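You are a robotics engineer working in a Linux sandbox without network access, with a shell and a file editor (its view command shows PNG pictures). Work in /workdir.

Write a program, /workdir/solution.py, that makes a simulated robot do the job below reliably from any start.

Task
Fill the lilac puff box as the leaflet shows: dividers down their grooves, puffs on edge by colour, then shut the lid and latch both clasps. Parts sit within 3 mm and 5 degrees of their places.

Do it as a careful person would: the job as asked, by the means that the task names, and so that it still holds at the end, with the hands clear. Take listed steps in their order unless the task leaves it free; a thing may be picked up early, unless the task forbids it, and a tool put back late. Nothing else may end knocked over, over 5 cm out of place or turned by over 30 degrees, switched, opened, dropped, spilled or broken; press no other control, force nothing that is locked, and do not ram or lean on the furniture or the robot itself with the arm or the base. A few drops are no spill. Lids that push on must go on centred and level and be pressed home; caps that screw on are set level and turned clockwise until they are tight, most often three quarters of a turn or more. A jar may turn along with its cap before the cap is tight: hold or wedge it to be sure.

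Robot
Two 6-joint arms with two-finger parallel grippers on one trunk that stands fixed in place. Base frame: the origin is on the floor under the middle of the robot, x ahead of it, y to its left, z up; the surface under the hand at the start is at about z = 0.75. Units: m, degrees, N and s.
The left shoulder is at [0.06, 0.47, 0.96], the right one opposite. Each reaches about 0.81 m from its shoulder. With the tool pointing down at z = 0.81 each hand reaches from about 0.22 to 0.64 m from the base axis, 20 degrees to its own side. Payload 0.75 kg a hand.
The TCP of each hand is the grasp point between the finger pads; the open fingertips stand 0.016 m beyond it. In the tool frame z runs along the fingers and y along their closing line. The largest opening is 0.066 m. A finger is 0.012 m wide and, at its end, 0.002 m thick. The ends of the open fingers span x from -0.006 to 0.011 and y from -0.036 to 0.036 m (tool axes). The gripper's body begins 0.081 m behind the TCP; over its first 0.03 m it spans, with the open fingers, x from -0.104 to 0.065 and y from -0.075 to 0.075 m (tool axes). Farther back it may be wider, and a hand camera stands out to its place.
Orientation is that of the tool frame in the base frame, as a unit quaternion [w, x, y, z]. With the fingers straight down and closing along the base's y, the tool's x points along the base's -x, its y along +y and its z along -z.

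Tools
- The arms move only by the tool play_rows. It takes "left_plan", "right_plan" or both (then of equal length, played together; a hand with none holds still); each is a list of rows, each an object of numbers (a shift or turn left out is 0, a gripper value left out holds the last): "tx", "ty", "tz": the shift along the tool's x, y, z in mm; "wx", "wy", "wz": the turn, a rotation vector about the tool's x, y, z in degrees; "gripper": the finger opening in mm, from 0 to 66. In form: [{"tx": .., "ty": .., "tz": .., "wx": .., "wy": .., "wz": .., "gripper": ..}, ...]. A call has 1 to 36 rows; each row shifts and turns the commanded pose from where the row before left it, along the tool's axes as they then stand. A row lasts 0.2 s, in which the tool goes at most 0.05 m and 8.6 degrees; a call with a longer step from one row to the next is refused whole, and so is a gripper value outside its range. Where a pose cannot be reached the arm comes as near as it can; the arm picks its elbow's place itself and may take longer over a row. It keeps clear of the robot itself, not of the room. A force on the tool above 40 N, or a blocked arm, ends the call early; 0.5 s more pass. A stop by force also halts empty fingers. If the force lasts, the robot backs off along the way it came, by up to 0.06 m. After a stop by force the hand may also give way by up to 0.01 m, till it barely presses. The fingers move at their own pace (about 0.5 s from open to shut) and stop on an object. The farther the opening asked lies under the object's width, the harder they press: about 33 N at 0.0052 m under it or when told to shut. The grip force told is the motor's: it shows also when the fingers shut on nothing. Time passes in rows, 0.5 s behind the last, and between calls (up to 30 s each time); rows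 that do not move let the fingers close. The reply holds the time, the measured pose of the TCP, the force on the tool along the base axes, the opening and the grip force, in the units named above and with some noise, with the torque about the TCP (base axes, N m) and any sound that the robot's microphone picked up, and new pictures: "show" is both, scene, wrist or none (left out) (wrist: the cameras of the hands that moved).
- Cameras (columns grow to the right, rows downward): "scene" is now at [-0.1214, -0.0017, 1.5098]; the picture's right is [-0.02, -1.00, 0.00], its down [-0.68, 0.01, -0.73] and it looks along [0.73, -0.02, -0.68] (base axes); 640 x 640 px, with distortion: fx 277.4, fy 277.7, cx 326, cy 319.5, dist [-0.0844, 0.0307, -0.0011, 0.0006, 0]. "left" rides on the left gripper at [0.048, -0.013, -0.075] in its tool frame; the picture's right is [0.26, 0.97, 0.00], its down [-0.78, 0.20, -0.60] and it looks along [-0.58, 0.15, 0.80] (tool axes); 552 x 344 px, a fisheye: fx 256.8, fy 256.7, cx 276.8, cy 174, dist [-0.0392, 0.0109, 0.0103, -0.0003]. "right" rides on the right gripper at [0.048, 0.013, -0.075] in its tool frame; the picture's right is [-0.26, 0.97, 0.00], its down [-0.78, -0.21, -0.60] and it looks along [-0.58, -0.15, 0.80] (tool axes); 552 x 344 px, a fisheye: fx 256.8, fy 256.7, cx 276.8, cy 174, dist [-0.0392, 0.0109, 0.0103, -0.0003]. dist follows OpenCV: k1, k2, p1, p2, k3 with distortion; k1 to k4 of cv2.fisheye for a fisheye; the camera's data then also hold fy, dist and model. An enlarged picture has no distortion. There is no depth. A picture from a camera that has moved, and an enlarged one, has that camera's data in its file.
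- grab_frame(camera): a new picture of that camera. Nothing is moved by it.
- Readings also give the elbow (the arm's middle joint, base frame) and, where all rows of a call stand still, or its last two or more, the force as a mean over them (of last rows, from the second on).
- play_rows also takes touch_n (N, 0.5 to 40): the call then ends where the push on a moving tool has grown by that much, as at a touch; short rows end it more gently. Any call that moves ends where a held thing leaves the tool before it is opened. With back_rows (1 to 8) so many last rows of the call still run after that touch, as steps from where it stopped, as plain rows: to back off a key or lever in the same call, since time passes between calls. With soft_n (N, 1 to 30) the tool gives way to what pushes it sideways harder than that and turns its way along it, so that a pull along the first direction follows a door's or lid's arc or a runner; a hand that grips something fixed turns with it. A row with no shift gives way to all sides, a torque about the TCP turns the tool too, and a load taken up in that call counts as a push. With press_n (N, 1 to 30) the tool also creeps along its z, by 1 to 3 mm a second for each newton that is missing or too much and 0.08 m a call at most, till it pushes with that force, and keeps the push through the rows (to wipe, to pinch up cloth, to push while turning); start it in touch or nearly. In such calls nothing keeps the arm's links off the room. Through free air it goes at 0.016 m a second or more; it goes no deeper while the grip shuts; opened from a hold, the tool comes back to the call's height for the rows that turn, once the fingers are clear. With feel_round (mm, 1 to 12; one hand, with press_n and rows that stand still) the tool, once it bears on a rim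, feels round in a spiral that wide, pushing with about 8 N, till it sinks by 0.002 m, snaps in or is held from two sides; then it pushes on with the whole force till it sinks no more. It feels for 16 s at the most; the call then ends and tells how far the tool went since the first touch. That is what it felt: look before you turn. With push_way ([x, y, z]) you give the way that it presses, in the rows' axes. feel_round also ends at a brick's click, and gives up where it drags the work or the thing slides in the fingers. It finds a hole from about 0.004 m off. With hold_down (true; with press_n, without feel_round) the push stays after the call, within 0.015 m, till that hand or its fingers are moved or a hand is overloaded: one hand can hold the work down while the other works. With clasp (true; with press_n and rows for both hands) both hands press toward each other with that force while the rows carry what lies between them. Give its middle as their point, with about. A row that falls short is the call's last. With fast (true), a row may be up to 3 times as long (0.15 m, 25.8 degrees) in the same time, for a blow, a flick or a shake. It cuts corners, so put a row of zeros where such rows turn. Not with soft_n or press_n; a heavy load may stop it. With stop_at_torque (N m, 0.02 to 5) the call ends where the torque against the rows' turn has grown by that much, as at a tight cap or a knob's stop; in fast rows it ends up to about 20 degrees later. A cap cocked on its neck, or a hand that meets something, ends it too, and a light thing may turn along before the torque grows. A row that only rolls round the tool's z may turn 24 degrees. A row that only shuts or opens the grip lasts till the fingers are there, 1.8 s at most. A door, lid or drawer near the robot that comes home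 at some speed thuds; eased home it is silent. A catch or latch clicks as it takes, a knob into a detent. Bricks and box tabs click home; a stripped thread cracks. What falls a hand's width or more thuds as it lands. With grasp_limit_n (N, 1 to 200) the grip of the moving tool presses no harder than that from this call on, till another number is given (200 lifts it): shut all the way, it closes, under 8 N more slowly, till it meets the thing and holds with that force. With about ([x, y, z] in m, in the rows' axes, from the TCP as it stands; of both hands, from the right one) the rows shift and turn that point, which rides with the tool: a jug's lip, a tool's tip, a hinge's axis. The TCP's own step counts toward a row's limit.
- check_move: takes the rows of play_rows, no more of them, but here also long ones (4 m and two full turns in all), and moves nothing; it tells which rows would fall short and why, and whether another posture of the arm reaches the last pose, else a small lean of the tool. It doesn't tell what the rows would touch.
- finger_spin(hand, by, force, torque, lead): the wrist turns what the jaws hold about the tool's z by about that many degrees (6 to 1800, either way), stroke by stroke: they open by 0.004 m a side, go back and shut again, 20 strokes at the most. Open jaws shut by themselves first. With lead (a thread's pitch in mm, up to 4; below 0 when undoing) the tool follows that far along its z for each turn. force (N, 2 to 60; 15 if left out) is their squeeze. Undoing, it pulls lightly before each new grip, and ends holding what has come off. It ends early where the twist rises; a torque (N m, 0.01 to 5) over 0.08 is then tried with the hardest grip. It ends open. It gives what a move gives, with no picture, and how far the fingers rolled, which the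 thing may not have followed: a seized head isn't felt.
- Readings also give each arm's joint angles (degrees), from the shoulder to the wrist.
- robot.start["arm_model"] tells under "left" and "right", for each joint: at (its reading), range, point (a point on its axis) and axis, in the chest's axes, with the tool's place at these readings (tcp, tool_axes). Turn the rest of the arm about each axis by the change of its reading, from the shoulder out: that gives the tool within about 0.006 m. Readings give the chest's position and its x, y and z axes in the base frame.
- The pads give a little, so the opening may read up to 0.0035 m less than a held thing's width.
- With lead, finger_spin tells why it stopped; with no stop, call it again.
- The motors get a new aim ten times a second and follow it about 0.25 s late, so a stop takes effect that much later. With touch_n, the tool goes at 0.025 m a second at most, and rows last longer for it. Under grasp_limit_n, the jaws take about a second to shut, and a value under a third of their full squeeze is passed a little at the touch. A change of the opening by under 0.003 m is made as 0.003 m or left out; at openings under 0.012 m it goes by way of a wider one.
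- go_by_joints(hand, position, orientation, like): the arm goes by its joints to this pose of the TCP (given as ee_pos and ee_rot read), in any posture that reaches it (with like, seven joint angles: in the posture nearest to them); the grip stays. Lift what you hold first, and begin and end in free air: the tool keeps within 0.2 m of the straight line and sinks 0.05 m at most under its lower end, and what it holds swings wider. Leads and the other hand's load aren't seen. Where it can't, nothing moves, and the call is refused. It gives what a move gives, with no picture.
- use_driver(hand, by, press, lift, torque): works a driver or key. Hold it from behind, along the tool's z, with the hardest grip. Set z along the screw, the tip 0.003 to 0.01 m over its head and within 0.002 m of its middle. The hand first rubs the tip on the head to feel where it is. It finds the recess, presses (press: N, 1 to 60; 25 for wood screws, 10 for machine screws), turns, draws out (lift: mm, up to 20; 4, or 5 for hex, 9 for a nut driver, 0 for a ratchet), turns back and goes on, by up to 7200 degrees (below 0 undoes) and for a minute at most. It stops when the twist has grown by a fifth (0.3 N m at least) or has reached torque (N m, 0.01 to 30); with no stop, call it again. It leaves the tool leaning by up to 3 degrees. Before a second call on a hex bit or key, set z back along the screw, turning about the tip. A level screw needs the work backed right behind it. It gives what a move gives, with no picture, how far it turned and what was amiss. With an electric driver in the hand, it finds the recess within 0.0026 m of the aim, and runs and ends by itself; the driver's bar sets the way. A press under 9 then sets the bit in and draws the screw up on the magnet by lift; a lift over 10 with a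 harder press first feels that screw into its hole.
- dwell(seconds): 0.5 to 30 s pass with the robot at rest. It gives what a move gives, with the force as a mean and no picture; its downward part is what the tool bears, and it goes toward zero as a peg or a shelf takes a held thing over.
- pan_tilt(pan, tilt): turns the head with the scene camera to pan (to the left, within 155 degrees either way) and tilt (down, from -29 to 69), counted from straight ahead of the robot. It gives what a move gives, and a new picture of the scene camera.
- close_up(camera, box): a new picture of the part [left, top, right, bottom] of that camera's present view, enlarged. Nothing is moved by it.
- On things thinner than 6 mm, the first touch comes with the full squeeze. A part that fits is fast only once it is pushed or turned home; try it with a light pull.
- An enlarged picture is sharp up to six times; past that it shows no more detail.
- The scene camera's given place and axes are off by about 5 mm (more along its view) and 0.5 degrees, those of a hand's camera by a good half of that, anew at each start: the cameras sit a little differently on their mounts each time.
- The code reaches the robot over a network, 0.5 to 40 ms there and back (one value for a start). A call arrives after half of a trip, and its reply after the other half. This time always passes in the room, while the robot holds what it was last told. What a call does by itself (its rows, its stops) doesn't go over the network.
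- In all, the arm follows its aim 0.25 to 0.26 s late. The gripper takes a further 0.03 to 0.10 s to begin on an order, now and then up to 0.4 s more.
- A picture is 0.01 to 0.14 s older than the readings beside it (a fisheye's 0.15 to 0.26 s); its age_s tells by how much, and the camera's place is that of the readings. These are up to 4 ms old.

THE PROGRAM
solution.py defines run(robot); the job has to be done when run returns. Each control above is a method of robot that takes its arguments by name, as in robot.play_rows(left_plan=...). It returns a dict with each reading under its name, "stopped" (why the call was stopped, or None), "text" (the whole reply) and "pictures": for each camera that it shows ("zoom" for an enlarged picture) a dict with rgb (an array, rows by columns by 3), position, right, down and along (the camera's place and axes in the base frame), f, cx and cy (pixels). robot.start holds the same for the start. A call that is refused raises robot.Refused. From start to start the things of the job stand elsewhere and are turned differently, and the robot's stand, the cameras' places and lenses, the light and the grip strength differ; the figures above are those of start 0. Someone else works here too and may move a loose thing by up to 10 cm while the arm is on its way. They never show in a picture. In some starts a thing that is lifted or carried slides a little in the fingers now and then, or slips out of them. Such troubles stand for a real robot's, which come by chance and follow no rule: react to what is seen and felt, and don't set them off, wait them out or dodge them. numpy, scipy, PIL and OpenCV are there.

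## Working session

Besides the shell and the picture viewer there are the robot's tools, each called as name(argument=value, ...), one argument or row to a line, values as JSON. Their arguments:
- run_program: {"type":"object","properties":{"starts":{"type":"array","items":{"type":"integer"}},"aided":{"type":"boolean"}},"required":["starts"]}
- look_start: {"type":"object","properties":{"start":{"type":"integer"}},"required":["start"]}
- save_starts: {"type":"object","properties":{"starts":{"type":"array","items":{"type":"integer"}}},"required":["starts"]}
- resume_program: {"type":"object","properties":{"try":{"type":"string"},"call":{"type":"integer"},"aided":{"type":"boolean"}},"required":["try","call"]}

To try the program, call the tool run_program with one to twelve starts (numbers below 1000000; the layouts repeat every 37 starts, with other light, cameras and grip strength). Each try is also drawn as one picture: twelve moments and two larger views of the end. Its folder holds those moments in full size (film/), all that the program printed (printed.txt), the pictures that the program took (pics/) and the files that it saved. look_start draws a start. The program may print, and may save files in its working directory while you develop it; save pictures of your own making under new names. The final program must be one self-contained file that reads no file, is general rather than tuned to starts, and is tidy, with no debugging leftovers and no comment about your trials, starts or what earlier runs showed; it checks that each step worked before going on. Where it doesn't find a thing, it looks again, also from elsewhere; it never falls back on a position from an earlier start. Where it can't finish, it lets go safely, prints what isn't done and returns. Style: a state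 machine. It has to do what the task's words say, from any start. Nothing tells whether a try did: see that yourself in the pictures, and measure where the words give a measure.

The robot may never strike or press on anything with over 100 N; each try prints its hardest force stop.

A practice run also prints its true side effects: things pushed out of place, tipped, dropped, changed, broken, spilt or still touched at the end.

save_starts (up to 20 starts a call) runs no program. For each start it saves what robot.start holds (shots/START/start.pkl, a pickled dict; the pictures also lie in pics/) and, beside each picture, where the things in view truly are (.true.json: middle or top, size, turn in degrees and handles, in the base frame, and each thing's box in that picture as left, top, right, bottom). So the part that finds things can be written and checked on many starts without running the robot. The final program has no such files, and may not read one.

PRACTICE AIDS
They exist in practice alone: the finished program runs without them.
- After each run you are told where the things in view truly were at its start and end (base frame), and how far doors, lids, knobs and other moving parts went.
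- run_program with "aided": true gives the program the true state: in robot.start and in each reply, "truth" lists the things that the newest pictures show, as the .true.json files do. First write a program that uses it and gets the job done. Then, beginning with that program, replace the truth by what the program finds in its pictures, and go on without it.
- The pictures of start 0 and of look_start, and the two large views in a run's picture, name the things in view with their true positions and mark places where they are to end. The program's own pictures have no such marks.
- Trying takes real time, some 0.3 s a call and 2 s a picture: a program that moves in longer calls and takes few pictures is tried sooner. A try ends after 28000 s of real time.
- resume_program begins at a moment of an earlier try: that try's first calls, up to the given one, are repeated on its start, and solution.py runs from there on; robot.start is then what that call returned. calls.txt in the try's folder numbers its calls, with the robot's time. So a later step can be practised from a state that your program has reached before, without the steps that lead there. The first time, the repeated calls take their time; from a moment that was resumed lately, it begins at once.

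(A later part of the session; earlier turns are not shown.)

```bash
cd /workdir && cat src/geo.py src/track.py
```

```text
from collections import Counter
from functools import cached_property

import cv2
import numpy as np
from scipy.optimize import linear_sum_assignment
from scipy.spatial.transform import Rotation as Rot

# ---------------------------------------------------------------- rigid motions

def rot(axis, degrees):
    return Rot.from_euler(axis, degrees, degrees=True).as_matrix()


def pose(R=np.eye(3), p=(0, 0, 0)):
    T = np.eye(4)
    T[:3, :3] = R
    T[:3, 3] = p
    return T


def shift(x=0.0, y=0.0, z=0.0):
    return pose(p=(x, y, z))


def turn(axis, degrees):
    return pose(rot(axis, degrees))


def inv(T):
    return pose(T[:3, :3].T, -T[:3, :3].T @ T[:3, 3])


def apply(T, points):
    return np.asarray(points, float) @ T[:3, :3].T + T[:3, 3]


def from_vec(v):
    """Pose from three shifts (m) and a rotation vector (rad)."""
    return pose(Rot.from_rotvec(v[3:6]).as_matrix(), v[:3])


def to_vec(T):
    return np.r_[T[:3, 3], Rot.from_matrix(T[:3, :3]).as_rotvec()]


def yaw_of(T):
    return float(np.degrees(np.arctan2(-T[0, 1], T[1, 1])))


def flat_pose(x, y, z, yaw):
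    return pose(rot('z', yaw), (x, y, z))


def unit(v):
    v = np.asarray(v, float)
    return v / np.linalg.norm(v, axis=-1, keepdims=True)


DOWN = pose(np.diag([-1.0, 1.0, -1.0]))

# ---------------------------------------------------------------- arm kinematics

SIDE = {'left': 1.0, 'right': -1.0}
UPPER_ARM = (0.05955, 0.3)
FOREARM = 0.3
HAND = 0.1998
JOINT_LOW = np.radians([-175, -104, 2, -175, -105, -175])
JOINT_HIGH = np.radians([175, 70, 178, 175, 126, 175])
TIP = shift(0.0038, 0, 0.0164)
HAND_OUTLINE = np.array([(x, s * y, z) for x, y in ((0.025, 0.075), (-0.03, 0.075), (0.07, 0.02), (-0.104, 0.02))
                         for s in (-1, 1) for z in (-0.081, -0.111)])
STAND_EDGE = (0.15, 0.9)


def shoulder(name):
    return np.array([0.06, 0.47 * SIDE[name], 0.96])


def forward(name, q):
    c, s = np.cos(q), np.sin(q)
    rz = lambda i: np.array([[c[i], -s[i], 0], [s[i], c[i], 0], [0, 0, 1]])
    ry = lambda i: np.array([[c[i], 0, s[i]], [0, 1, 0], [-s[i], 0, c[i]]])
    upper = rz(0) @ ry(1)
    fore = upper @ ry(2)
    tool = fore @ rz(3) @ ry(4) @ rz(5)
    p = shoulder(name) + upper @ [UPPER_ARM[0], 0, UPPER_ARM[1]] + FOREARM * fore[:, 2] + HAND * tool[:, 2]
    return pose(tool, p)


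def wrist_reach(name, T):
    return float(np.linalg.norm(T[:3, 3] - HAND * T[:3, 2] - shoulder(name)))


def inverse(name, T):
    """Joint angles (elbow up, wrist bent down) for a tool pose, or None."""
    w = T[:3, 3] - HAND * T[:3, 2] - shoulder(name)
    upper, bend = np.hypot(*UPPER_ARM), np.arctan2(*UPPER_ARM)
    r, d = np.hypot(w[0], w[1]), np.linalg.norm(w)
    c = (d * d - upper ** 2 - FOREARM ** 2) / (2 * upper * FOREARM)
    if abs(c) > 1:
        return None
    elbow = np.arccos(c)
    q = np.zeros(6)
    q[0] = np.arctan2(w[1], w[0])
    q[1] = np.arctan2(r, w[2]) - np.arctan2(FOREARM * np.sin(elbow), upper + FOREARM * c) - bend
    q[2] = elbow + bend
    M = (rot('z', np.degrees(q[0])) @ rot('y', np.degrees(q[1] + q[2]))).T @ T[:3, :3]
    q[3] = np.arctan2(M[1, 2], M[0, 2])
    q[4] = np.arccos(np.clip(M[2, 2], -1, 1))
    q[5] = np.arctan2(M[2, 1], -M[2, 0])
    return q if np.all(q > JOINT_LOW) and np.all(q < JOINT_HIGH) else None


def reaches(name, *poses):
    """Whether an arm gets to all of these tool poses with ease, its hand clear of the robot's stand."""
    for T in poses:
        q, hand = inverse(name, T), apply(T, HAND_OUTLINE)
        if q is None or wrist_reach(name, T) > 0.591 or np.any(np.minimum(q - JOINT_LOW, JOINT_HIGH - q) < 0.07):
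            return False
        if np.any((hand[:, 0] < STAND_EDGE[0]) & (hand[:, 2] < STAND_EDGE[1])):
            return False
    return True


def hand_at(T, tilt=0.0):
    """The tool pose with the fingertips at a frame's origin, closing along its y, the wrist leaning toward its -x."""
    return T @ turn('y', -tilt) @ DOWN @ inv(TIP)

# ---------------------------------------------------------------- pictures

class View:
    """A picture with its camera model; T is the camera's pose as the robot reads it."""

    def __init__(self, picture, cast=None):
        self.cast = cast
        self.rgb = picture['rgb']
        self.h, self.w = self.rgb.shape[:2]
        axes = np.column_stack([picture[k] for k in ('right', 'down', 'along')])
        u, _, vt = np.linalg.svd(axes)
        self.T = pose(u @ vt, picture['position'])
        self.f = np.array([picture['f'], picture.get('fy', picture['f'])], float)
        self.c = np.array([picture['cx'], picture['cy']], float)
        self.model = picture.get('model')
        self.dist = np.array(picture.get('dist', ()), float)

    def distort(self, xy):
        r2 = np.sum(xy * xy, -1, keepdims=True)
        k = self.dist
        if self.model == 'fisheye':
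            r = np.sqrt(r2) + 1e-12
            t = np.arctan(r)
            return xy / r * t * (1 + t * t * (k[0] + t * t * (k[1] + t * t * (k[2] + t * t * k[3]))))
        if self.model and len(k):
            x, y = xy[..., :1], xy[..., 1:]
            skew = np.concatenate([2 * k[2] * x * y + k[3] * (r2 + 2 * x * x),
                                   k[2] * (r2 + 2 * y * y) + 2 * k[3] * x * y], -1)
            return xy * (1 + r2 * (k[0] + r2 * (k[1] + r2 * k[4]))) + skew
        return xy

    def pixels(self, points):
        """Pixels of points that are given in the camera's own frame."""
        points = np.asarray(points, float)
        return self.distort(points[..., :2] / np.maximum(points[..., 2:], 1e-3)) * self.f + self.c

    def project(self, points):
        return self.pixels(apply(inv(self.T), points))

    def rays(self, uv):
        """Directions of pixels in the camera's own frame."""
        want = (np.asarray(uv, float) - self.c) / self.f
        xy = want.copy()
        if self.model:
            for _ in range(30):
                gain = 1 + np.sum(xy * xy, -1, keepdims=True) if self.model == 'fisheye' else 1
                xy = xy + (want - self.distort(xy)) * np.sqrt(gain)
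        return np.concatenate([xy, np.ones_like(xy[..., :1])], -1)

    def on_plane(self, uv, z):
        d = self.rays(uv) @ self.T[:3, :3].T
        return self.T[:3, 3] + d * (z - self.T[2, 3]) / d[..., 2:]

    @cached_property
    def smooth(self):
        return cv2.GaussianBlur(self.rgb.astype(np.float32), (0, 0), 0.7)

    @cached_property
    def white(self):
        """The colour of the pale table top."""
        rgb = self.smooth[::4, ::4].reshape(-1, 3) + 1
        top = rgb.max(1)
        pale = rgb[rgb.min(1) > 0.8 * top]
        pale = pale if len(pale) > 100 else rgb
        pale = pale[pale.max(1) >= np.percentile(pale.max(1), 60)]
        if self.cast is not None:
            return self.cast * np.median(pale[:, 1]) / self.cast[1]
        blue = pale[:, 2] / pale[:, 1]
        return np.median(pale[blue <= np.percentile(blue, 60)], 0)

    @cached_property
    def grey(self):
        """Brightness, with the table at 1."""
        return (self.smooth / self.white).max(2)

    @cached_property
    def hidden(self):
        """Where the black robot covers the picture."""
        rgb = self.smooth / self.white
        dark = (self.grey < 0.42) & (self.grey - rgb.min(2) < 0.2 * self.grey + 0.03)
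        dark = cv2.morphologyEx(dark.astype(np.uint8), cv2.MORPH_OPEN, np.ones((5, 5), np.uint8))
        return cv2.dilate(dark, np.ones((5, 5), np.uint8)) > 0

    @cached_property
    def logs(self):
        return np.log(self.smooth / self.white + 0.025).astype(np.float32)

    @cached_property
    def hue(self):
        """Logarithms of red and of blue over green, zero on the table."""
        return self.logs[..., [0, 2]] - self.logs[..., 1:2]

    @cached_property
    def tint(self):
        return np.where(self.hidden[..., None], np.float32('nan'), self.hue)

    @cached_property
    def shade(self):
        shade = np.log(self.grey + 0.025).astype(np.float32)
        shade[self.hidden] = np.nan
        return shade

    @cached_property
    def lilac(self):
        return np.ascontiguousarray(self.tint[..., 1])

    @cached_property
    def plastic(self):
        """The lilac tint, unknown on things of a strong colour."""
        strong = (np.linalg.norm(self.hue - np.float32([0.04, 0.1]), axis=2) > 0.27).astype(np.uint8)
        strong = cv2.dilate(cv2.morphologyEx(strong, cv2.MORPH_OPEN, np.ones((3, 3), np.uint8)), np.ones((5, 5), np.uint8))
        return np.where(strong > 0, np.float32('nan'), self.lilac)

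    @cached_property
    def wood(self):
        return self.tint[..., 0] - self.tint[..., 1]

# ---------------------------------------------------------------- fitting line models to pictures

RANDOM = np.random.default_rng(0)


def sample(image, uv, border=np.nan):
    uv = np.asarray(uv, np.float32)
    flat = uv.reshape(uv.shape[0], -1, 2)
    out = cv2.remap(image, flat[..., 0], flat[..., 1], cv2.INTER_LINEAR,
                    borderMode=cv2.BORDER_CONSTANT, borderValue=(border,) * 4)
    return out.reshape(uv.shape[:-1] + image.shape[2:])


def line_points(a, b, spacing):
    """Points along a straight piece, each with the piece's direction."""
    a, b = np.asarray(a, float), np.asarray(b, float)
    n = max(1, int(round(np.linalg.norm(b - a) / spacing)))
    s = (np.arange(n)[:, None] + 0.5) / n
    return np.hstack([a + s * (b - a), np.tile(unit(b - a), (n, 1))])


def profiles(view, image, points, tangents, reach, step=0.5, along=2.0):
    """Picture values across model lines (camera frame): pixels, normals, offsets, values."""
    uv = view.pixels(points)
    t = unit(view.pixels(points + 1e-4 * tangents) - uv + 1e-9)
    n = np.column_stack([-t[:, 1], t[:, 0]])
    offsets = np.arange(-reach, reach + step / 2, step)
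    grid = uv[:, None] + offsets[None, :, None] * n[:, None]
    values = np.mean([sample(image, grid + s * along * t[:, None]) for s in (-1, -0.5, 0, 0.5, 1)], 0)
    return uv, n, offsets, values


def window_mean(values, offsets, low, high):
    """Means of each profile over [offset + low, offset + high]; low and high are per profile."""
    step = offsets[1] - offsets[0]
    bad = np.isnan(values)
    stack = np.dstack([np.cumsum(np.where(bad, 0, values), 1), np.cumsum(bad, 1)]).astype(np.float32)
    rows = np.arange(len(values))[:, None] + np.zeros(len(offsets))

    def at(d):
        return sample(stack, np.dstack([np.arange(len(offsets)) - 0.5 + d[:, None] / step, rows]))

    total = at(high) - at(low)
    return np.where(total[..., 1] < 0.01, total[..., 0] * step / (high - low)[:, None], np.nan)


def find_ridges(view, image, T, lines, width, reach, faint):
    """How well a bright line shows at each distance from the model's lines."""
    points, tangents = apply(T, lines[:, :3]), lines[:, 3:6] @ T[:3, :3].T
    w = np.clip(width * view.f[0] / np.maximum(points[:, 2], 0.02), 1.5, 30)
    side = np.maximum(w / 2, 1.5)
    uv, n, offsets, values = profiles(view, image, points, tangents, np.ceil(reach + w.max() + 3))
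    middle = window_mean(values, offsets, -w / 2, w / 2)
    before = window_mean(values, offsets, -w / 2 - side, -w / 2)
    after = window_mean(values, offsets, w / 2, w / 2 + side)
    score = np.sqrt(np.clip(middle - before, 0, None) * np.clip(middle - after, 0, None))
    return evidence(lines, uv, n, score[:, np.abs(offsets) <= reach] / faint)


def find_steps(view, image, T, lines, reach, faint):
    """How much the value rises toward the side that columns 6 to 8 name; of colours, how much they differ."""
    points, tangents = apply(T, lines[:, :3]), lines[:, 3:6] @ T[:3, :3].T
    uv, n, offsets, values = profiles(view, image, points, tangents, np.ceil(reach + 5))
    w = np.full(len(points), 2.0)
    rises = [window_mean(v, offsets, 0 * w, w) - window_mean(v, offsets, -w, 0 * w)
             for v in np.atleast_3d(values).transpose(2, 0, 1)]
    if image.ndim == 3:
        score = np.linalg.norm(rises, axis=0)
    else:
        inward = view.pixels(points + 1e-4 * lines[:, 6:9] @ T[:3, :3].T) - uv
        score = rises[0] * np.sign(np.sum(inward * n, 1))[:, None]
    return evidence(lines, uv, n, score[:, np.abs(offsets) <= reach] / faint)


def evidence(lines, uv, n, score):
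    """A row for each model point in view: the point, its pixel, its normal, then scores by half pixels."""
    rows = np.column_stack([lines[:, :3], uv, n, np.clip(np.nan_to_num(score), 0, None)])
    return rows[np.isfinite(score[:, score.shape[1] // 2])]


def best_peaks(rows):
    """A row for each model point: the point, the pixel of its best peak, the normal, a weight."""
    score = rows[:, 7:]
    offsets = (np.arange(score.shape[1]) - score.shape[1] // 2) / 2
    inner = score[:, 1:-1]
    peak = (inner >= score[:, :-2]) & (inner > score[:, 2:])
    k = np.argmax(peak * inner * (1 - 0.3 * (offsets[1:-1] / offsets[-1]) ** 2), 1) + 1
    i = np.arange(len(score))
    a, b, c = score[i, k - 1], score[i, k], score[i, k + 1]
    found = peak[i, k - 1] & (b > 1)
    place = found * (offsets[k] + 0.25 * (a - c) / np.minimum(a - 2 * b + c, -1e-9))
    return np.column_stack([rows[:, :3], rows[:, 3:5] + place[:, None] * rows[:, 5:7], rows[:, 5:7],
                            found * np.clip(b / 4, 0, 1)])


def misses(view, T, found):
    return np.sum((view.pixels(apply(T, found[:, :3])) - found[:, 3:5]) * found[:, 5:7], 1)


def slopes(function, x):
    value = function(x)
    return value, np.stack([(function(x + 1e-6 * e) - value) / 1e-6 for e in np.eye(len(x))], -1)


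def draw_steps(J, sigma, spread, count):
    """Random steps, the first of them zero, that move a model's pixels by about spread."""
    cover = np.linalg.inv(J.T @ J * (3 / len(J) / spread ** 2) + np.diag(1 / sigma ** 2))
    steps = RANDOM.normal(size=(count, len(sigma))) @ np.linalg.cholesky(cover).T
    steps[0] = 0
    return steps


class Fit:
    """Fits numbers x, known to within sigma, so that a model at place(x) meets its edges in a view."""

    def __init__(self, view, edges, place, sigma, reach, start=None):
        self.view, self.edges, self.place, self.sigma = view, edges, place, sigma
        self.x = np.zeros(len(sigma)) if start is None else start
        while reach > 4:
            self.scan(reach)
            reach = np.ceil(reach / 2.5)
        for reach in (4, 3, 2.5):
            self.refine(reach)
        self.T = place(self.x)
        self.met = (np.abs(misses(view, self.T, self.found)) < 1.0) & (self.found[:, 7] > 0)
        self.count = int(self.met.sum())
        self.share = self.count / max(len(self.found), 1)

    def scan(self, reach):
        """Draws ever closer rounds of trials that gather the most edge strength."""
        rows = self.edges(self.view, self.place(self.x), reach)
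        if len(rows) < 6:
            return
        J = slopes(lambda x: misses(self.view, self.place(x), rows), self.x)[1]
        strength = np.clip(rows[:, 7:] / 4, 0, 1).astype(np.float32)
        middle, step = strength.shape[1] // 2, np.zeros(len(self.x))
        for spread in reach * np.array([0.5, 0.5, 0.3, 0.2, 0.1, 0.05]):
            scores = cv2.GaussianBlur(strength, (0, 0), 0.5 + spread / 3, sigmaY=1e-3)
            scores[:, [0, -1]] = 0
            trials = step + draw_steps(J, self.sigma, spread, 1500)
            at = np.clip(np.rint(2 * trials @ J.T).astype(int) + middle, 0, 2 * middle)
            gathered = scores[np.arange(len(J)), at].sum(1)
            step = trials[np.argmax(gathered - 0.3 * np.sum(((self.x + trials) / self.sigma) ** 2, 1))]
        self.x = self.x + step

    def refine(self, reach):
        self.found = found = best_peaks(self.edges(self.view, self.place(self.x), reach))
        prior = 1 / (2 * self.sigma) ** 2
        for _ in range(3):
            r, J = slopes(lambda x: misses(self.view, self.place(x), found), self.x)
            w = found[:, 7] / (1 + (r / (reach / 2.5)) ** 2) ** 2
            self.cover = np.linalg.inv(J.T @ (J * w[:, None]) + np.diag(prior))
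            self.x = self.x - self.cover @ (J.T @ (w * r) + prior * self.x)

    def doubt(self, function):
        """The largest standard error of a point that depends on the fitted numbers."""
        J = slopes(function, self.x)[1]
        return float(np.sqrt(np.linalg.eigvalsh(J @ self.cover @ J.T).max()))


def search(view, thing, place, sigma, count):
    """Draws trials of numbers x for the best cover of a thing's colour patch: x and a score up to 1."""
    colouring = np.nan_to_num(thing.colouring(view) - 0.5).astype(np.float32)
    x = np.zeros(len(sigma))
    for spread in (60, 30, 15, 8, 4):
        points, signs = thing.patch(inv(place(x))[:3, 3])
        uv, J = slopes(lambda x: view.pixels(apply(place(x), points)), x)
        near = np.all(np.abs(uv - [view.w / 2, view.h / 2]) < 0.6 * view.w, 1) & (apply(place(x), points)[:, 2] > 0.03)
        if near.sum() < 10:
            return x, 0.0
        steps = draw_steps(J[near].reshape(-1, len(x)), sigma, spread, count)
        blurred = cv2.GaussianBlur(colouring, (0, 0), 1 + spread / 15)
        scores = sample(blurred, uv[near] + np.tensordot(steps, J[near], (1, 2)), 0.0) @ signs[near]
        x = x + steps[np.argmax(scores - 0.001 * np.sum(((x + steps) / sigma) ** 2, 1))]
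    return x, scores.max()
```

```bash
cd /workdir && cat src/things.py; cat lib.py mont.py; cat v/reach.txt
```

```text
# ---------------------------------------------------------------- the things, in their own frames

TABLE = 0.75
GROOVES = [0.088, 0.044, 0.0, -0.044, -0.088]
SEAT_HEIGHT = 0.031
RIM_HEIGHT = 0.058
CLASPS = [0.075, -0.075]
PUFF_RADIUS = 0.027
PUFF_TINTS = {'brown': (0.40, -0.21), 'purple': (0.28, 0.64), 'pink': (0.73, 0.23),
              'yellow': (0.20, -1.27), 'green': (-0.60, -0.44), 'blue': (-0.50, 0.30)}
RIBBON_WIDTH = 26
FACET = 22.5
LEAFLET_ORDER = ['brown', 'purple', 'pink', 'yellow', 'green', 'blue']
PLACES = [(colour, 0.11 - 0.044 * k + side) for k, colour in enumerate(LEAFLET_ORDER) for side in (0.0088, -0.0088)]
HINGE = shift(0.053, 0, 0.0582)


def edge_points(a, b, inward, spacing):
    side = line_points(a, b, spacing)
    return np.hstack([side, np.tile(inward, (len(side), 1))])


def frame_lines(half_x, half_y, z, gap, spacing):
    """The four straight sides of a level rectangle, with inward directions."""
    sides = [((s * half_x, gap - half_y, z), (s * half_x, half_y - gap, z), (-s, 0, 0)) for s in (-1, 1)]
    sides += [((gap - half_x, s * half_y, z), (half_x - gap, s * half_y, z), (0, -s, 0)) for s in (-1, 1)]
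    return np.vstack([edge_points(*side, spacing) for side in sides])


def moved_lines(T, lines):
    return np.hstack([apply(T, lines[:, :3])] + [lines[:, k:k + 3] @ T[:3, :3].T for k in range(3, lines.shape[1], 3)])


def lid_pose(angle):
    return HINGE @ turn('y', angle) @ inv(HINGE)


def stepped_outline(eye, steps):
    """The outline of a stack of slabs; steps are (half x, half y, z) of their edges."""
    lines = []
    for axis, s in ((0, -1), (0, 1), (1, -1), (1, 1)):
        step = max(steps, key=lambda e: (e[axis] - s * eye[axis]) / (eye[2] - e[2]))
        a, b, inward = np.array(step, float), np.array(step, float), np.zeros(3)
        a[axis] = b[axis] = s * step[axis]
        b[1 - axis] -= 0.004
        a[1 - axis] = -b[1 - axis]
        inward[axis] = -s
        lines.append(edge_points(a, b, inward, 0.006))
    return np.vstack(lines)


def hull_lines(eye, corners, spacing):
    """The outline of a convex body as the eye sees it, with inward directions."""
    rays = unit(corners - eye)
    axes = np.linalg.svd(rays.mean(0)[None])[2]
    seen = rays @ axes[1:].T / np.maximum(rays @ unit(rays.mean(0)), 0.05)[:, None]
    hull = corners[cv2.convexHull(seen.astype(np.float32), returnPoints=False)[:, 0]]
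    lines = np.vstack([line_points(a, b, spacing) for a, b in zip(hull, np.roll(hull, -1, 0))])
    return np.hstack([lines, unit(corners.mean(0) - lines[:, :3])])


def corners_of(xs, ys, zs):
    return np.array([(x, y, z) for x in xs for y in ys for z in zs], float)


def band_lines(eye, centre, count=48):
    """The part of a puff's dark band that faces the eye; the puff's axis is y."""
    a = np.linspace(0, 2 * np.pi, count, endpoint=False)
    out = np.column_stack([np.cos(a), 0 * a, np.sin(a)])
    points = centre + PUFF_RADIUS * out
    lines = np.hstack([points, np.column_stack([-np.sin(a), 0 * a, np.cos(a)])])
    return lines[np.sum(unit(eye - points) * out, 1) > 0.4]


PUFF_SHAPE = (0.0222, 0.0045, 0.008)


def puff_outline(eye, count=56):
    """Points, directions and inward normals of a puff's outline as the eye sees it."""
    flat, round_, half = PUFF_SHAPE
    sight = unit(-eye)
    u = unit(np.cross(sight, [1e-3, 1, 0]))
    a = np.linspace(0, 2 * np.pi, 720, endpoint=False)[:, None]
    across = np.cos(a) * u + np.sin(a) * np.cross(sight, u)
    n = across
    for _ in range(4):
        stretched = n * [round_, half, round_]
        points = flat * unit(n * [1, 0, 1] + 1e-9) + unit(stretched) * [round_, half, round_]
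        size = np.sum(points * across, 1) / (np.linalg.norm(eye) + points @ sight)
        n = unit(across - size[:, None] * sight)
    seen = (points - eye) / ((points - eye) @ sight)[:, None]
    run = np.r_[0, np.cumsum(np.linalg.norm(np.diff(seen, axis=0), axis=1))]
    run = run / run[-1] + 1.5 * a[:, 0] / (2 * np.pi)
    at = np.linspace(0, run[-1], count, endpoint=False)
    points, n = (np.column_stack([np.interp(at, run, c) for c in v.T]) for v in (points, n))
    return np.hstack([points, unit(np.cross(n, points - eye)), -n])


class Divider:
    name = 'divider'
    grip_force, thinnest, thickest = 200, 0.0005, 0.004
    play = np.r_[0.002, 0.0003, 0.0015, np.radians([0.5, 1.5, 0.4])]
    half = np.array([0.0465, 0.00115, 0.027])

    def form(self, x):
        return from_vec(x)

    def edges(self, view, T, reach):
        eye, (x, y, z) = inv(T)[:3, 3], self.half
        s = np.sign(eye[1])
        sides = [((0.005 - x, d, z), (x - 0.005, d, z), 0.003) for d in (-y, y)]
        sides += [((0.002 - x, s * y, -z), (x - 0.002, s * y, -z), 0.003)]
        for end in (-x, x):
            sides.append(((end, s * y, 0.002 - z), (end, s * y, z - 0.005), 0.002))
            if eye[0] / end > 1.1:
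                sides.append(((end, -s * y, 0.002 - z), (end, -s * y, z - 0.005), 0.002))
                sides.append(((end, -y / 3, -z), (end, y / 3, -z), 0.0002))
        lines = np.vstack([line_points(*side) for side in sides])
        return find_steps(view, np.dstack([3 * view.tint, view.shade]), T, lines, reach, 0.04)


class Puff:
    """A foam disc whose axis is y; a grip makes it thinner."""
    grip_force, thinnest, thickest = 200, 0.005, 0.018
    play = np.r_[0.002, 0.0007, 0.002, np.radians([1.5, 0.01, 1.5]), 0.1]

    def __init__(self, colour):
        self.colour, self.name, self.squash = colour, colour + ' puff', 1.0

    def form(self, x):
        return from_vec(x) @ np.diag([1, self.squash + x[6], 1, 1])

    def likeness(self, view):
        want = np.float32(PUFF_TINTS[self.colour])
        size = np.linalg.norm(want)
        along, across = view.hue @ want / size, view.hue @ (want[::-1] * np.float32([1, -1])) / size
        return (np.minimum(along, size) - np.minimum(np.abs(across), 0.5)) / size

    def edges(self, view, T, reach):
        eye = np.linalg.inv(T)[:3, 3]
        outline = find_steps(view, self.likeness(view), T, puff_outline(eye), reach, 0.05)
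        band = find_ridges(view, -view.logs.max(2), T, band_lines(eye, np.zeros(3), 72), 0.002, reach, 0.08)
        return np.vstack([outline, band])

    def ribbon(self, view, T):
        """The angle about the axis at which the ribbon breaks the dark band, or None."""
        eye = inv(T)[:3, 3]
        angles = np.degrees(np.arctan2(eye[0], eye[2])) + np.arange(-52, 45, 0.5)
        a, y = np.radians(angles), np.array([[-0.55], [-0.4], [0.4], [0.55], [-0.1], [0.0], [0.1]])
        r = PUFF_SHAPE[0] + PUFF_SHAPE[1] * np.sqrt(1 - y * y)
        rim = np.dstack([r * np.sin(a), PUFF_SHAPE[2] * self.squash * y + 0 * a, r * np.cos(a)])
        strip = sample(view.logs.max(2), view.pixels(apply(T, rim)))
        plain = np.nan_to_num(0.5 - np.clip((strip[:4].mean(0) - strip[4:].mean(0)) / 0.45, 0, 1))
        scores = np.convolve(plain, np.ones(2 * RIBBON_WIDTH + 1))
        return angles[0] + (scores.argmax() - RIBBON_WIDTH) / 2 if scores.max() > 3 else None


def patch_of(outline, margin):
    """Points just inside and just outside an outline, with their signs."""
    points = [outline[::3, :3] + d * margin * outline[::3, 6:9] for d in (1, 3, -1, -3)]
    return np.vstack(points), np.repeat([1, 1, -1, -1], len(points[0])) / (2 * len(points[0]))


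def finger_lines(eye, opening):
    """The outline of both fingertips in the tool frame, with inward directions."""
    lines = []
    for s in (-1, 1):
        y = s * (opening / 2 - 0.00013)
        near, far = np.array([0.0088, y + s * 0.0017, 0.0164]), np.array([-0.0012, y, 0.0164])
        pieces = [(near, near + 0.026 * np.array([0.189, s * 0.459, -1]), (-1, 0, 0))]
        if s * (y - eye[1]) > 0.004:
            pieces += [(far, far + 0.026 * np.array([-0.354, s * 0.097, -1]), (0, s, 0)),
                       (far + [0.001, 0, 0], far + [0.009, 0, 0], (0, s, 0))]
        lines += [edge_points(a, b, inward, np.linalg.norm(b - a) / 12)[1:] for a, b, inward in pieces]
    return np.vstack(lines)


class Box:
    name = 'box'
    turns = range(-75, 76, 15)

    def __init__(self):
        self.pose, self.lid, self.dividers, self.puffs, self.latched = None, 180.0, set(), {}, set()
        rim, lid_rim = frame_lines(0.0489, 0.13315, 0.0565, 0.007, 0.004), frame_lines(0.0489, 0.1332, 0.06015, 0.007, 0.007)
        self.rim, self.lid_rim = (lines[self.plain(lines)] for lines in (rim, lid_rim))
        self.ribs = np.vstack([line_points((x, y + d, 0.005), (x, y + d, 0.045), 0.007)
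                               for x in (-0.0446, 0.0446) for y in GROOVES for d in (-0.003, 0.003)])

    @staticmethod
    def plain(lines):
        """Which points of a rim are clear of the catches and the hinges."""
        x, y = lines[:, 0], np.abs(lines[:, 1])
        catch = (x < -0.048) & (np.abs(y - 0.075) < 0.016)
        hinge = (x > 0.048) & ((y < 0.012) | (np.abs(y - 0.096) < 0.012))
        return ~catch & ~hinge

    def colouring(self, view):
        return np.clip(view.lilac / 0.09, 0, 1) * (np.abs(view.tint[..., 0] - 0.05) < 0.15)

    def patch(self, eye):
        body = stepped_outline(eye, [(0.05, 0.134, 0.0), (0.05, 0.134, 0.058)])
        if self.lid > 150:
            lid = stepped_outline(eye - [0.106, 0, 0], [(0.05, 0.134, 0.047), (0.05, 0.134, 0.058)])
            body = np.vstack([body[body[:, 6] >= 0], moved_lines(shift(0.106), lid[lid[:, 6] <= 0])])
        return patch_of(body, 0.006)

    def edges(self, view, T, reach):
        return (self.open_edges if self.lid else self.shut_edges)(view, T, reach)

    def divider_seated(self, view, camera, k):
        """Whether a divider's top edge runs level with the rim, as seen from one side."""
        T = inv(camera) @ self.pose
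        top = line_points((-0.04, GROOVES[k], RIM_HEIGHT), (0.04, GROOVES[k], RIM_HEIGHT), 0.004)
        slack = 0.0014 * view.f[0] / np.linalg.norm(apply(T, top[:, :3]).mean(0))
        found = best_peaks(find_ridges(view, view.shade, T, top, 0.0023, np.ceil(2 * slack), 0.04))
        met = (np.abs(misses(view, T, found)) < slack) & (found[:, 7] > 0)
        print('    seated',k,met.sum(),len(met),(misses(view, T, found)/slack*1.4).round(1))
        return met.sum() >= max(6, 0.7 * len(met))

    def clasp_front(self, view, camera, y):
        """How far out from the box's middle a yellow clasp stands, or None if none shows."""
        C = inv(self.pose) @ camera
        rays = view.rays(np.argwhere((view.hue[..., 1] < -0.5) & (view.grey > 0.2))[:, ::-1]) @ C[:3, :3].T
        points = C[:3, 3] + rays * (0.046 - C[2, 3]) / rays[:, 2:]
        out = -points[(np.abs(points[:, 1] - y) < 0.009) & (np.abs(points[:, 0] + 0.075) < 0.025), 0]
        return float(np.percentile(out, 99)) if len(out) > 100 else None

    def shut_edges(self, view, T, reach):
        corners = np.vstack([corners_of((-x, x), (-y, y), (z,)) for x, y, z in (
            (0.0506, 0.131, 0), (0.048, 0.1338, 0), (0.0502, 0.1325, 0.0715), (0.0475, 0.1353, 0.0715))])
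        beads = np.vstack([line_points((-0.0487, -0.125, z), (-0.0487, 0.125, z), 0.008) for z in (0.0565, 0.0694)])
        plain = np.where(np.isnan(view.plastic), np.float32('nan'), view.shade)
        return np.vstack([find_steps(view, view.plastic, T, hull_lines(inv(T)[:3, 3], corners, 0.005), reach, 0.02),
                          find_ridges(view, plain, T, beads, 0.003, reach, 0.02)])

    def open_edges(self, view, T, reach):
        eye = inv(T)[:3, 3]
        outside = np.sum((eye - self.rim[:, :3]) * -self.rim[:, 6:9], 1)
        grazing = np.abs(outside) < 0.25 * (eye[2] - 0.0565)
        lines = np.vstack([self.rim[~grazing], moved_lines(lid_pose(self.lid), self.lid_rim)])
        found = [find_ridges(view, view.plastic, T, lines, 0.0035, reach, 0.015)]
        if grazing.any():
            clean = self.rim[grazing]
            clean[:, 6:9] *= np.where(outside[grazing] > 0, -1, 1)[:, None]
            clean[:, :3] -= 0.00183 * clean[:, 6:9]
            found.append(find_steps(view, view.plastic, T, clean, reach, 0.012))
        sight = np.abs(eye - self.ribs[:, :3])
        ribs = self.ribs[(sight[:, 1] < 0.7 * sight[:, 0]) & (sight[:, 0] > 0.3 * sight[:, 2])]
        if len(ribs) and view.f[0] / np.linalg.norm(eye) > 1200:
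            found.append(find_ridges(view, view.plastic, T, ribs, 0.0018, reach, 0.012))
        if self.dividers:
            tops = [line_points((-0.036, GROOVES[k], 0.058), (0.036, GROOVES[k], 0.058), 0.012) for k in self.dividers]
            found.append(find_ridges(view, view.shade, T, np.vstack(tops), 0.0023, reach, 0.06))
        return np.vstack(found)


class Stand:
    """A stepped wooden plate with slots."""
    turns = range(-75, 91, 15)

    def __init__(self):
        self.pose, self.full = None, set(range(len(self.slots)))

    def colouring(self, view):
        strength = np.linalg.norm(view.tint, axis=2)
        return np.clip(np.maximum(view.wood / 0.25, strength / 0.2 - 1.5), 0, 1)

    def patch(self, eye):
        return patch_of(stepped_outline(eye, self.steps), 0.005)

    def edges(self, view, T, reach):
        plate = find_steps(view, view.wood, T, stepped_outline(inv(T)[:3, 3], self.steps), reach, 0.05)
        return np.vstack([plate, self.contents(view, T, reach)]) if self.full else plate


class Rack(Stand):
    name = 'rack'
    steps = [(0.0695, 0.1093, 0.0), (0.0695, 0.1093, 0.008), (0.0595, 0.098, 0.02)]
    slots = [np.array([0.0, y, 0.035]) for y in (0.076, 0.038, 0.0, -0.038, -0.076)]

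    def contents(self, view, T, reach):
        tops = [line_points(self.slots[k] + [-0.042, 0, 0.027], self.slots[k] + [0.042, 0, 0.027], 0.006)
                for k in self.full]
        return find_ridges(view, view.shade, T, np.vstack(tops), 0.002, reach, 0.06)


class Tray(Stand):
    name = 'tray'
    steps = [(0.1215, 0.1092, 0.0), (0.1215, 0.1092, 0.008), (0.1115, 0.099, 0.02)]
    slots = [np.array([x, y, 0.035]) for x in (-0.08, 0.0, 0.08) for y in (0.078, 0.026, -0.026, -0.078)]

    def contents(self, view, T, reach):
        bands = np.vstack([band_lines(inv(T)[:3, 3], self.slots[k], 36) for k in self.full])
        return find_ridges(view, -view.shade, T, bands[bands[:, 2] > 0.025], 0.003, reach, 0.08)

    def sort_colours(self, view, camera):
        """Tells each slot's colour from a picture of the full tray, two puffs to a colour."""
        T = inv(camera) @ self.pose
        tints = []
        for slot in self.slots:
            band = band_lines(inv(T)[:3, 3], slot)[:, :3]
            rim = band[band[:, 2] > 0.035]
            uv = view.pixels(apply(T, np.vstack([rim + [0, d, 0] for d in (-0.004, 0.004)])))
            seen = sample(view.tint, uv[None])[0]
            seen = seen[np.isfinite(seen[:, 0])]
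            tints.append(np.median(seen, 0) if len(seen) > 3 else (np.nan, np.nan))
        wanted = np.array([PUFF_TINTS[colour] for colour, _ in PLACES])
        cost = np.nan_to_num(np.linalg.norm(np.array(tints)[:, None] - wanted, axis=2), nan=0.5)
        self.colours = [PLACES[k][0] for k in linear_sum_assignment(cost)[1]]
        print('    colours',self.colours,cost[linear_sum_assignment(cost)])


def planar(x):
    return flat_pose(x[0], x[1], 0, np.degrees(x[2]))


def find_on_table(view, thing):
    """The thing's pose on the table from a picture of the head camera, or None."""
    xs, ys = np.arange(0.1, 0.8, 0.01), np.arange(-0.7, 0.7, 0.01)
    grid = np.dstack(np.meshgrid(xs, ys, indexing='ij') + (np.full((len(xs), len(ys)), TABLE + 0.02),))
    amount = cv2.GaussianBlur(np.nan_to_num(sample(thing.colouring(view), view.project(grid))), (0, 0), 5)
    trials = []
    for _ in range(3):
        centre = grid[np.unravel_index(amount.argmax(), amount.shape)]
        amount[np.linalg.norm(grid - centre, axis=2) < 0.17] = 0
        for yaw in thing.turns:
            seed = flat_pose(centre[0], centre[1], TABLE, yaw)
            x, score = search(view, thing, lambda x: inv(view.T) @ seed @ planar(x), np.array([0.04, 0.03, 0.1]), 500)
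            trials.append((score, seed @ planar(x)))
    best = None
    for score, seed in sorted(trials, key=lambda t: -t[0])[:4]:
        fit = Fit(view, thing.edges, lambda x: inv(view.T) @ seed @ planar(x) @ shift(z=x[3]),
                  np.array([0.01, 0.01, 0.05, 0.002]), 8)
        if score > 0.45 and fit.share > 0.2 and (best is None or fit.count > best[0]):
            best = fit.count, seed @ planar(fit.x)
from dev import *
for f in('geo','track','things','arm','job'):exec(open(f'/workdir/src/{f}.py').read())
from mont import mont
np.set_printoptions(precision=2)
def logview(e,cast=None):
    rgb=e['rgb'] if 'rgb' in e else cv2.imdecode(e['jpg'],1)
    return View(dict(rgb=rgb,right=[1,0,0],down=[0,1,0],along=[0,0,1],position=[0,0,0],f=e['f'][0],cx=e['c'][0],cy=e['c'][1]),e.get('cast',cast))
def fmt(T): v=to_vec(T);return '%s %s'%((v[:3]*1000).round(1),np.degrees(v[3:]).round(1))
def fake(e):
    a=Arm.__new__(Arm);a.name=e['arm'];a.q=e['q'];a.offset=e['offset'];a.mount=e['mount'];a.cast=e.get('cast');a.width=e['width'];a.offsets={'box':0,'rack':0,'tray':0};a.held=e.get('held0');a.part=None;return a
def log(r): return pickle.load(open(glob.glob(f'/workdir/runs/{r}*/log.pkl')[0],'rb'))
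def zoom(v,P,r=40,s=5,lines=(),gain=None):
    u=v.pixels(P);x0,y0=int(u[0])-r,int(u[1])-r
    im=np.clip(v.rgb[:,:,::-1]*(gain or 200/v.white.max()),0,255).astype(np.uint8)
    M=np.float32([[s,0,-x0*s+(s-1)/2],[0,s,-y0*s+(s-1)/2]]);o=cv2.warpAffine(im,M,(2*r*s,2*r*s),flags=cv2.INTER_CUBIC)
    for L,c in lines:
        for p in v.pixels(L):
            q=M@[*p,1]
            if abs(q).max()<3000: cv2.circle(o,(int(q[0]*16),int(q[1]*16)),18,c,-1,cv2.LINE_AA,4)
    return o
import sys,cv2,numpy as np
def mont(files,out,cols=2,scale=1.0,gain=1.0,label=True):
    ims=[]
    for f in files:
        im=cv2.imread(f) if isinstance(f,str) else f
        if scale!=1: im=cv2.resize(im,None,fx=scale,fy=scale,interpolation=cv2.INTER_AREA if scale<1 else cv2.INTER_CUBIC)
        im=np.clip(im.astype(float)*gain,0,255).astype(np.uint8)
        if label and isinstance(f,str): cv2.putText(im,f.split('/')[-1][:-4],(3,12),0,0.45,(0,0,255),1)
        ims.append(im)
    h=max(i.shape[0] for i in ims); w=max(i.shape[1] for i in ims)
    rows=(len(ims)+cols-1)//cols
    M=np.zeros((rows*h,cols*w,3),np.uint8)
    for k,im in enumerate(ims):
        M[k//cols*h:k//cols*h+im.shape[0],k%cols*w:k%cols*w+im.shape[1]]=im
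    cv2.imwrite(out,M)
if __name__=='__main__':
    mont(sys.argv[5:],sys.argv[1],int(sys.argv[2]),float(sys.argv[3]),float(sys.argv[4]))
0 groove L 00001 R ..300  comp L 000012 R ..4100  rack 00000  tray R 0000/0000/0000 L ..../..../....
1 groove L 00024 R ..421  comp L 00013. R ...310  rack 00000  tray R 0000/0000/0000 L ..../..../....
2 groove L 00001 R ..410  comp L 000002 R ...300  rack 00000  tray R 0000/0000/0000 L ..../..../4...
3 groove L 00012 R ..400  comp L 000013 R ...200  rack 00000  tray R 0000/0000/0000 L ..../..../....
4 groove L 00000 R ...20  comp L 000000 R ....00  rack 00000  tray R 0000/0000/0000 L ..../..../....
5 groove L 00002 R ....3  comp L 000013 R ....43  rack 00000  tray R 0000/0000/0000 L ..../..../....
6 groove L 0013. R 20000  comp L 0002.. R 310000  rack 00000  tray R 0000/0000/0000 L ..../..../....
7 groove L 0124. R 40000  comp L 0023.. R .20000  rack 00000  tray R 0000/0000/0000 L ..../..../....
8 groove L 00002 R .4210  comp L 000004 R ..3100  rack 00000  tray R 0000/0000/0000 L ..../..../....
9 groove L 004.. R 32100  comp L 002... R 432100  rack 00000  tray R 0000/0000/0000 L ..../..../....
10 groove L 0124. R ..300  comp L 01234. R ..4200  rack 00000  tray R 0000/0000/0000 L ..../..../....
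11 groove L 00001 R .3210  comp L 00000. R .42100  rack 00000  tray R 0000/0000/0000 L ..../..../....
12 groove L 00000 R ...42  comp L 000000 R ....31  rack 00000  tray R 1000/0000/0000 L ..../..../3...
13 groove L 00000 R .2000  comp L 000000 R .31000  rack 00000  tray R 0000/0000/0000 L ..../..../....
14 groove L 00024 R ...43  comp L 00013. R ....43  rack 00000  tray R 1000/0000/0000 L ..../..../....
15 groove L 00000 R ...10  comp L 000000 R ...300  rack 00000  tray R 0000/0000/0000 L ..../..../....
16 groove L 00001 R ...20  comp L 000002 R ...300  rack 00000  tray R 0000/0000/0000 L ..../..../....
17 groove L 00002 R ...31  comp L 000013 R ...420  rack 00000  tray R 3211/0000/0000 L ..../..../....
18 groove L 00002 R 31000  comp L 00000. R 321000  rack 00000  tray R 0000/0000/0000 L ..../..../....
19 groove L 00000 R ...40  comp L 000000 R ....20  rack 00000  tray R 0000/0000/0000 L ..../..../3...
20 groove L 00001 R ..410  comp L 000012 R ...310  rack 00000  tray R 0000/0000/0000 L ..../..../....
21 groove L 00000 R .....  comp L 000000 R .....4  rack 00000  tray R 0000/0000/0000 L ..../..../....
22 groove L 00000 R ..421  comp L 000000 R ...310  rack 00000  tray R 0000/0000/0000 L ..../4.../13..
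23 groove L 00012 R ...10  comp L 000123 R ...300  rack 00000  tray R 0000/0000/0000 L ..../..../....
24 groove L 00000 R ..320  comp L 000001 R ..4210  rack 00000  tray R 0000/0000/0000 L ..../..../4...
25 groove L 00012 R .....  comp L 000013 R ......  rack 00000  tray R 3210/0000/0000 L ..../..../2...
26 groove L 000.. R 10000  comp L 0003.. R 200000  rack 00000  tray R 0000/0000/0000 L ..../..../....
27 groove L 001.. R .4332  comp L 0004.. R ..4322  rack 00000  tray R 0000/0000/0000 L ..../..../....
28 groove L 002.. R 43211  comp L 000... R .43211  rack 00000  tray R 0000/0000/0000 L ..../..../....
29 groove L 00000 R ..432  comp L 000001 R ...432  rack 00000  tray R 0000/0000/0000 L ..../4.../14..
30 groove L 0014. R 42100  comp L 0002.. R .32000  rack 00000  tray R 0000/0000/0000 L ..../..../....
31 groove L 00001 R .....  comp L 000012 R .....4  rack 00000  tray R 3211/0000/0000 L ..../..../....
32 groove L 00000 R ....3  comp L 000000 R .....2  rack 00000  tray R 0000/0000/0000 L 4.../1.../0...
33 groove L 00001 R .....  comp L 000002 R .....4  rack 00000  tray R 3210/0000/0000 L ..../..../4...
34 groove L 00000 R ....4  comp L 000000 R .....3  rack 00000  tray R 2100/0000/0000 L ..../..../....
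35 groove L 002.. R 31000  comp L 0014.. R 420000  rack 00000  tray R 0000/0000/0000 L ..../..../....
36 groove L 00000 R ...31  comp L 000001 R ...420  rack 00000  tray R 0000/0000/0000 L ..../3.../1...
```

run_program(
  starts=[2,6],
  aided=true,
)

```text
start 2: the program ran to its end; ended at 1185 s after 826 calls; force stops 1, the hardest at 40 N; side effects: none; picture: runs/026_start2/film.png
truly, at the start (base frame, m): lilac puff box middle [0.406, 0.065, 0.779], turned -95.0 degrees; divider middle [0.465, 0.418, 0.785], turned -80.0 degrees; divider middle [0.471, 0.381, 0.785], turned -80.0 degrees; divider middle [0.478, 0.343, 0.785], turned -80.0 degrees; divider middle [0.484, 0.306, 0.785], turned -80.0 degrees; divider middle [0.491, 0.268, 0.785], turned -80.0 degrees; brown cushion puff middle [0.353, -0.143, 0.785], turned -8.0 degrees; brown cushion puff middle [0.411, -0.309, 0.785], turned -8.0 degrees; purple cushion puff middle [0.259, -0.235, 0.785], turned -8.0 degrees; purple cushion puff middle [0.425, -0.206, 0.785], turned -8.0 degrees; pink cushion puff middle [0.331, -0.298, 0.785], turned -8.0 degrees; pink cushion puff middle [0.274, -0.132, 0.785], turned -8.0 degrees; yellow cushion puff middle [0.346, -0.195, 0.785], turned -8.0 degrees; yellow cushion puff middle [0.418, -0.257, 0.785], turned -8.0 degrees; green cushion puff middle [0.267, -0.183, 0.785], turned -8.0 degrees; green cushion puff middle [0.339, -0.246, 0.785], turned -8.0 degrees
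truly, at the end (base frame, m): lilac puff box middle [0.388, 0.07, 0.779], turned -94.0 degrees; divider middle [0.397, 0.158, 0.781], turned -94.0 degrees; divider middle [0.394, 0.113, 0.781], turned -94.0 degrees; divider middle [0.391, 0.07, 0.781], turned -94.0 degrees; divider middle [0.388, 0.026, 0.781], turned -94.0 degrees; divider middle [0.384, -0.017, 0.781], turned -94.0 degrees; brown cushion puff middle [0.401, 0.189, 0.781], turned -5.0 degrees; brown cushion puff middle [0.398, 0.172, 0.781], turned -4.0 degrees; purple cushion puff middle [0.376, 0.136, 0.781], turned -23.0 degrees; purple cushion puff middle [0.416, 0.145, 0.78], turned -9.0 degrees; pink cushion puff middle [0.393, 0.083, 0.781], turned -4.0 degrees; pink cushion puff middle [0.393, 0.101, 0.781], turned -4.0 degrees; yellow cushion puff middle [0.389, 0.057, 0.781], turned -4.0 degrees; yellow cushion puff middle [0.389, 0.04, 0.781], turned -4.0 degrees; green cushion puff middle [0.387, 0.013, 0.781], turned 176.0 degrees; green cushion puff middle [0.386, -0.005, 0.781], turned 176.0 degrees
Trouble: the fingers shut on no puff in the hand-over
Trouble: the fingers shut on no puff in the box
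Trouble: the fingers shut on no puff in the box
Trouble: the fingers shut on no puff in the box
Trouble: the left arm was stopped: stopped in row 5 (left hand): the force on the tool passed its limit at 40 N (the readings are from after the stop); the commanded pose is now the measured one
Trouble: the fingers shut on no puff in the box
Trouble: the fingers shut on no puff in the box
dividers {0, 1, 2, 3, 4} puffs 12 lid 180.0 latched set()
Done score: n 15 worst P3 21.0 P2 19.8 P0 1.6 yaw 19

start 6: the program ran to its end; ended at 1052 s after 772 calls; force stops 0; side effects: none; picture: runs/026_start6/film.png
truly, at the start (base frame, m): lilac puff box middle [0.36, -0.038, 0.779], turned -91.0 degrees; divider middle [0.401, 0.358, 0.785], turned -101.0 degrees; divider middle [0.393, 0.321, 0.785], turned -101.0 degrees; divider middle [0.386, 0.283, 0.785], turned -101.0 degrees; divider middle [0.379, 0.246, 0.785], turned -101.0 degrees; divider middle [0.372, 0.209, 0.785], turned -101.0 degrees; brown cushion puff middle [0.393, -0.252, 0.785], turned -1.0 degrees; brown cushion puff middle [0.47, -0.409, 0.785], turned -1.0 degrees; purple cushion puff middle [0.311, -0.354, 0.785], turned -1.0 degrees; purple cushion puff middle [0.472, -0.305, 0.785], turned -1.0 degrees; pink cushion puff middle [0.39, -0.408, 0.785], turned -1.0 degrees; pink cushion puff middle [0.313, -0.25, 0.785], turned -1.0 degrees; yellow cushion puff middle [0.392, -0.304, 0.785], turned -1.0 degrees; yellow cushion puff middle [0.471, -0.357, 0.785], turned -1.0 degrees; green cushion puff middle [0.312, -0.302, 0.785], turned -1.0 degrees; green cushion puff middle [0.391, -0.356, 0.785], turned -1.0 degrees
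truly, at the end (base frame, m): lilac puff box middle [0.363, -0.046, 0.779], turned -94.0 degrees; divider middle [0.371, 0.041, 0.781], turned -94.0 degrees; divider middle [0.368, -0.003, 0.781], turned -94.0 degrees; divider middle [0.365, -0.046, 0.781], turned -94.0 degrees; divider middle [0.362, -0.089, 0.781], turned -94.0 degrees; divider middle [0.359, -0.133, 0.781], turned -94.0 degrees; brown cushion puff middle [0.373, 0.073, 0.781], turned -4.0 degrees; brown cushion puff middle [0.372, 0.055, 0.781], turned 176.0 degrees; purple cushion puff middle [0.37, 0.03, 0.781], turned 176.0 degrees; purple cushion puff middle [0.369, 0.011, 0.781], turned 177.0 degrees; pink cushion puff middle [0.366, -0.031, 0.781], turned 176.0 degrees; pink cushion puff middle [0.368, -0.015, 0.781], turned 177.0 degrees; yellow cushion puff middle [0.365, -0.058, 0.781], turned 177.0 degrees; yellow cushion puff middle [0.365, -0.076, 0.781], turned 177.0 degrees; green cushion puff middle [0.362, -0.102, 0.781], turned 177.0 degrees; green cushion puff middle [0.361, -0.121, 0.781], turned 177.0 degrees
dividers {0, 1, 2, 3, 4} puffs 12 lid 0 latched {0, 1}
Done score: n 15 worst P7 2.2 P5 1.8 P6 1.5 yaw 1
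```

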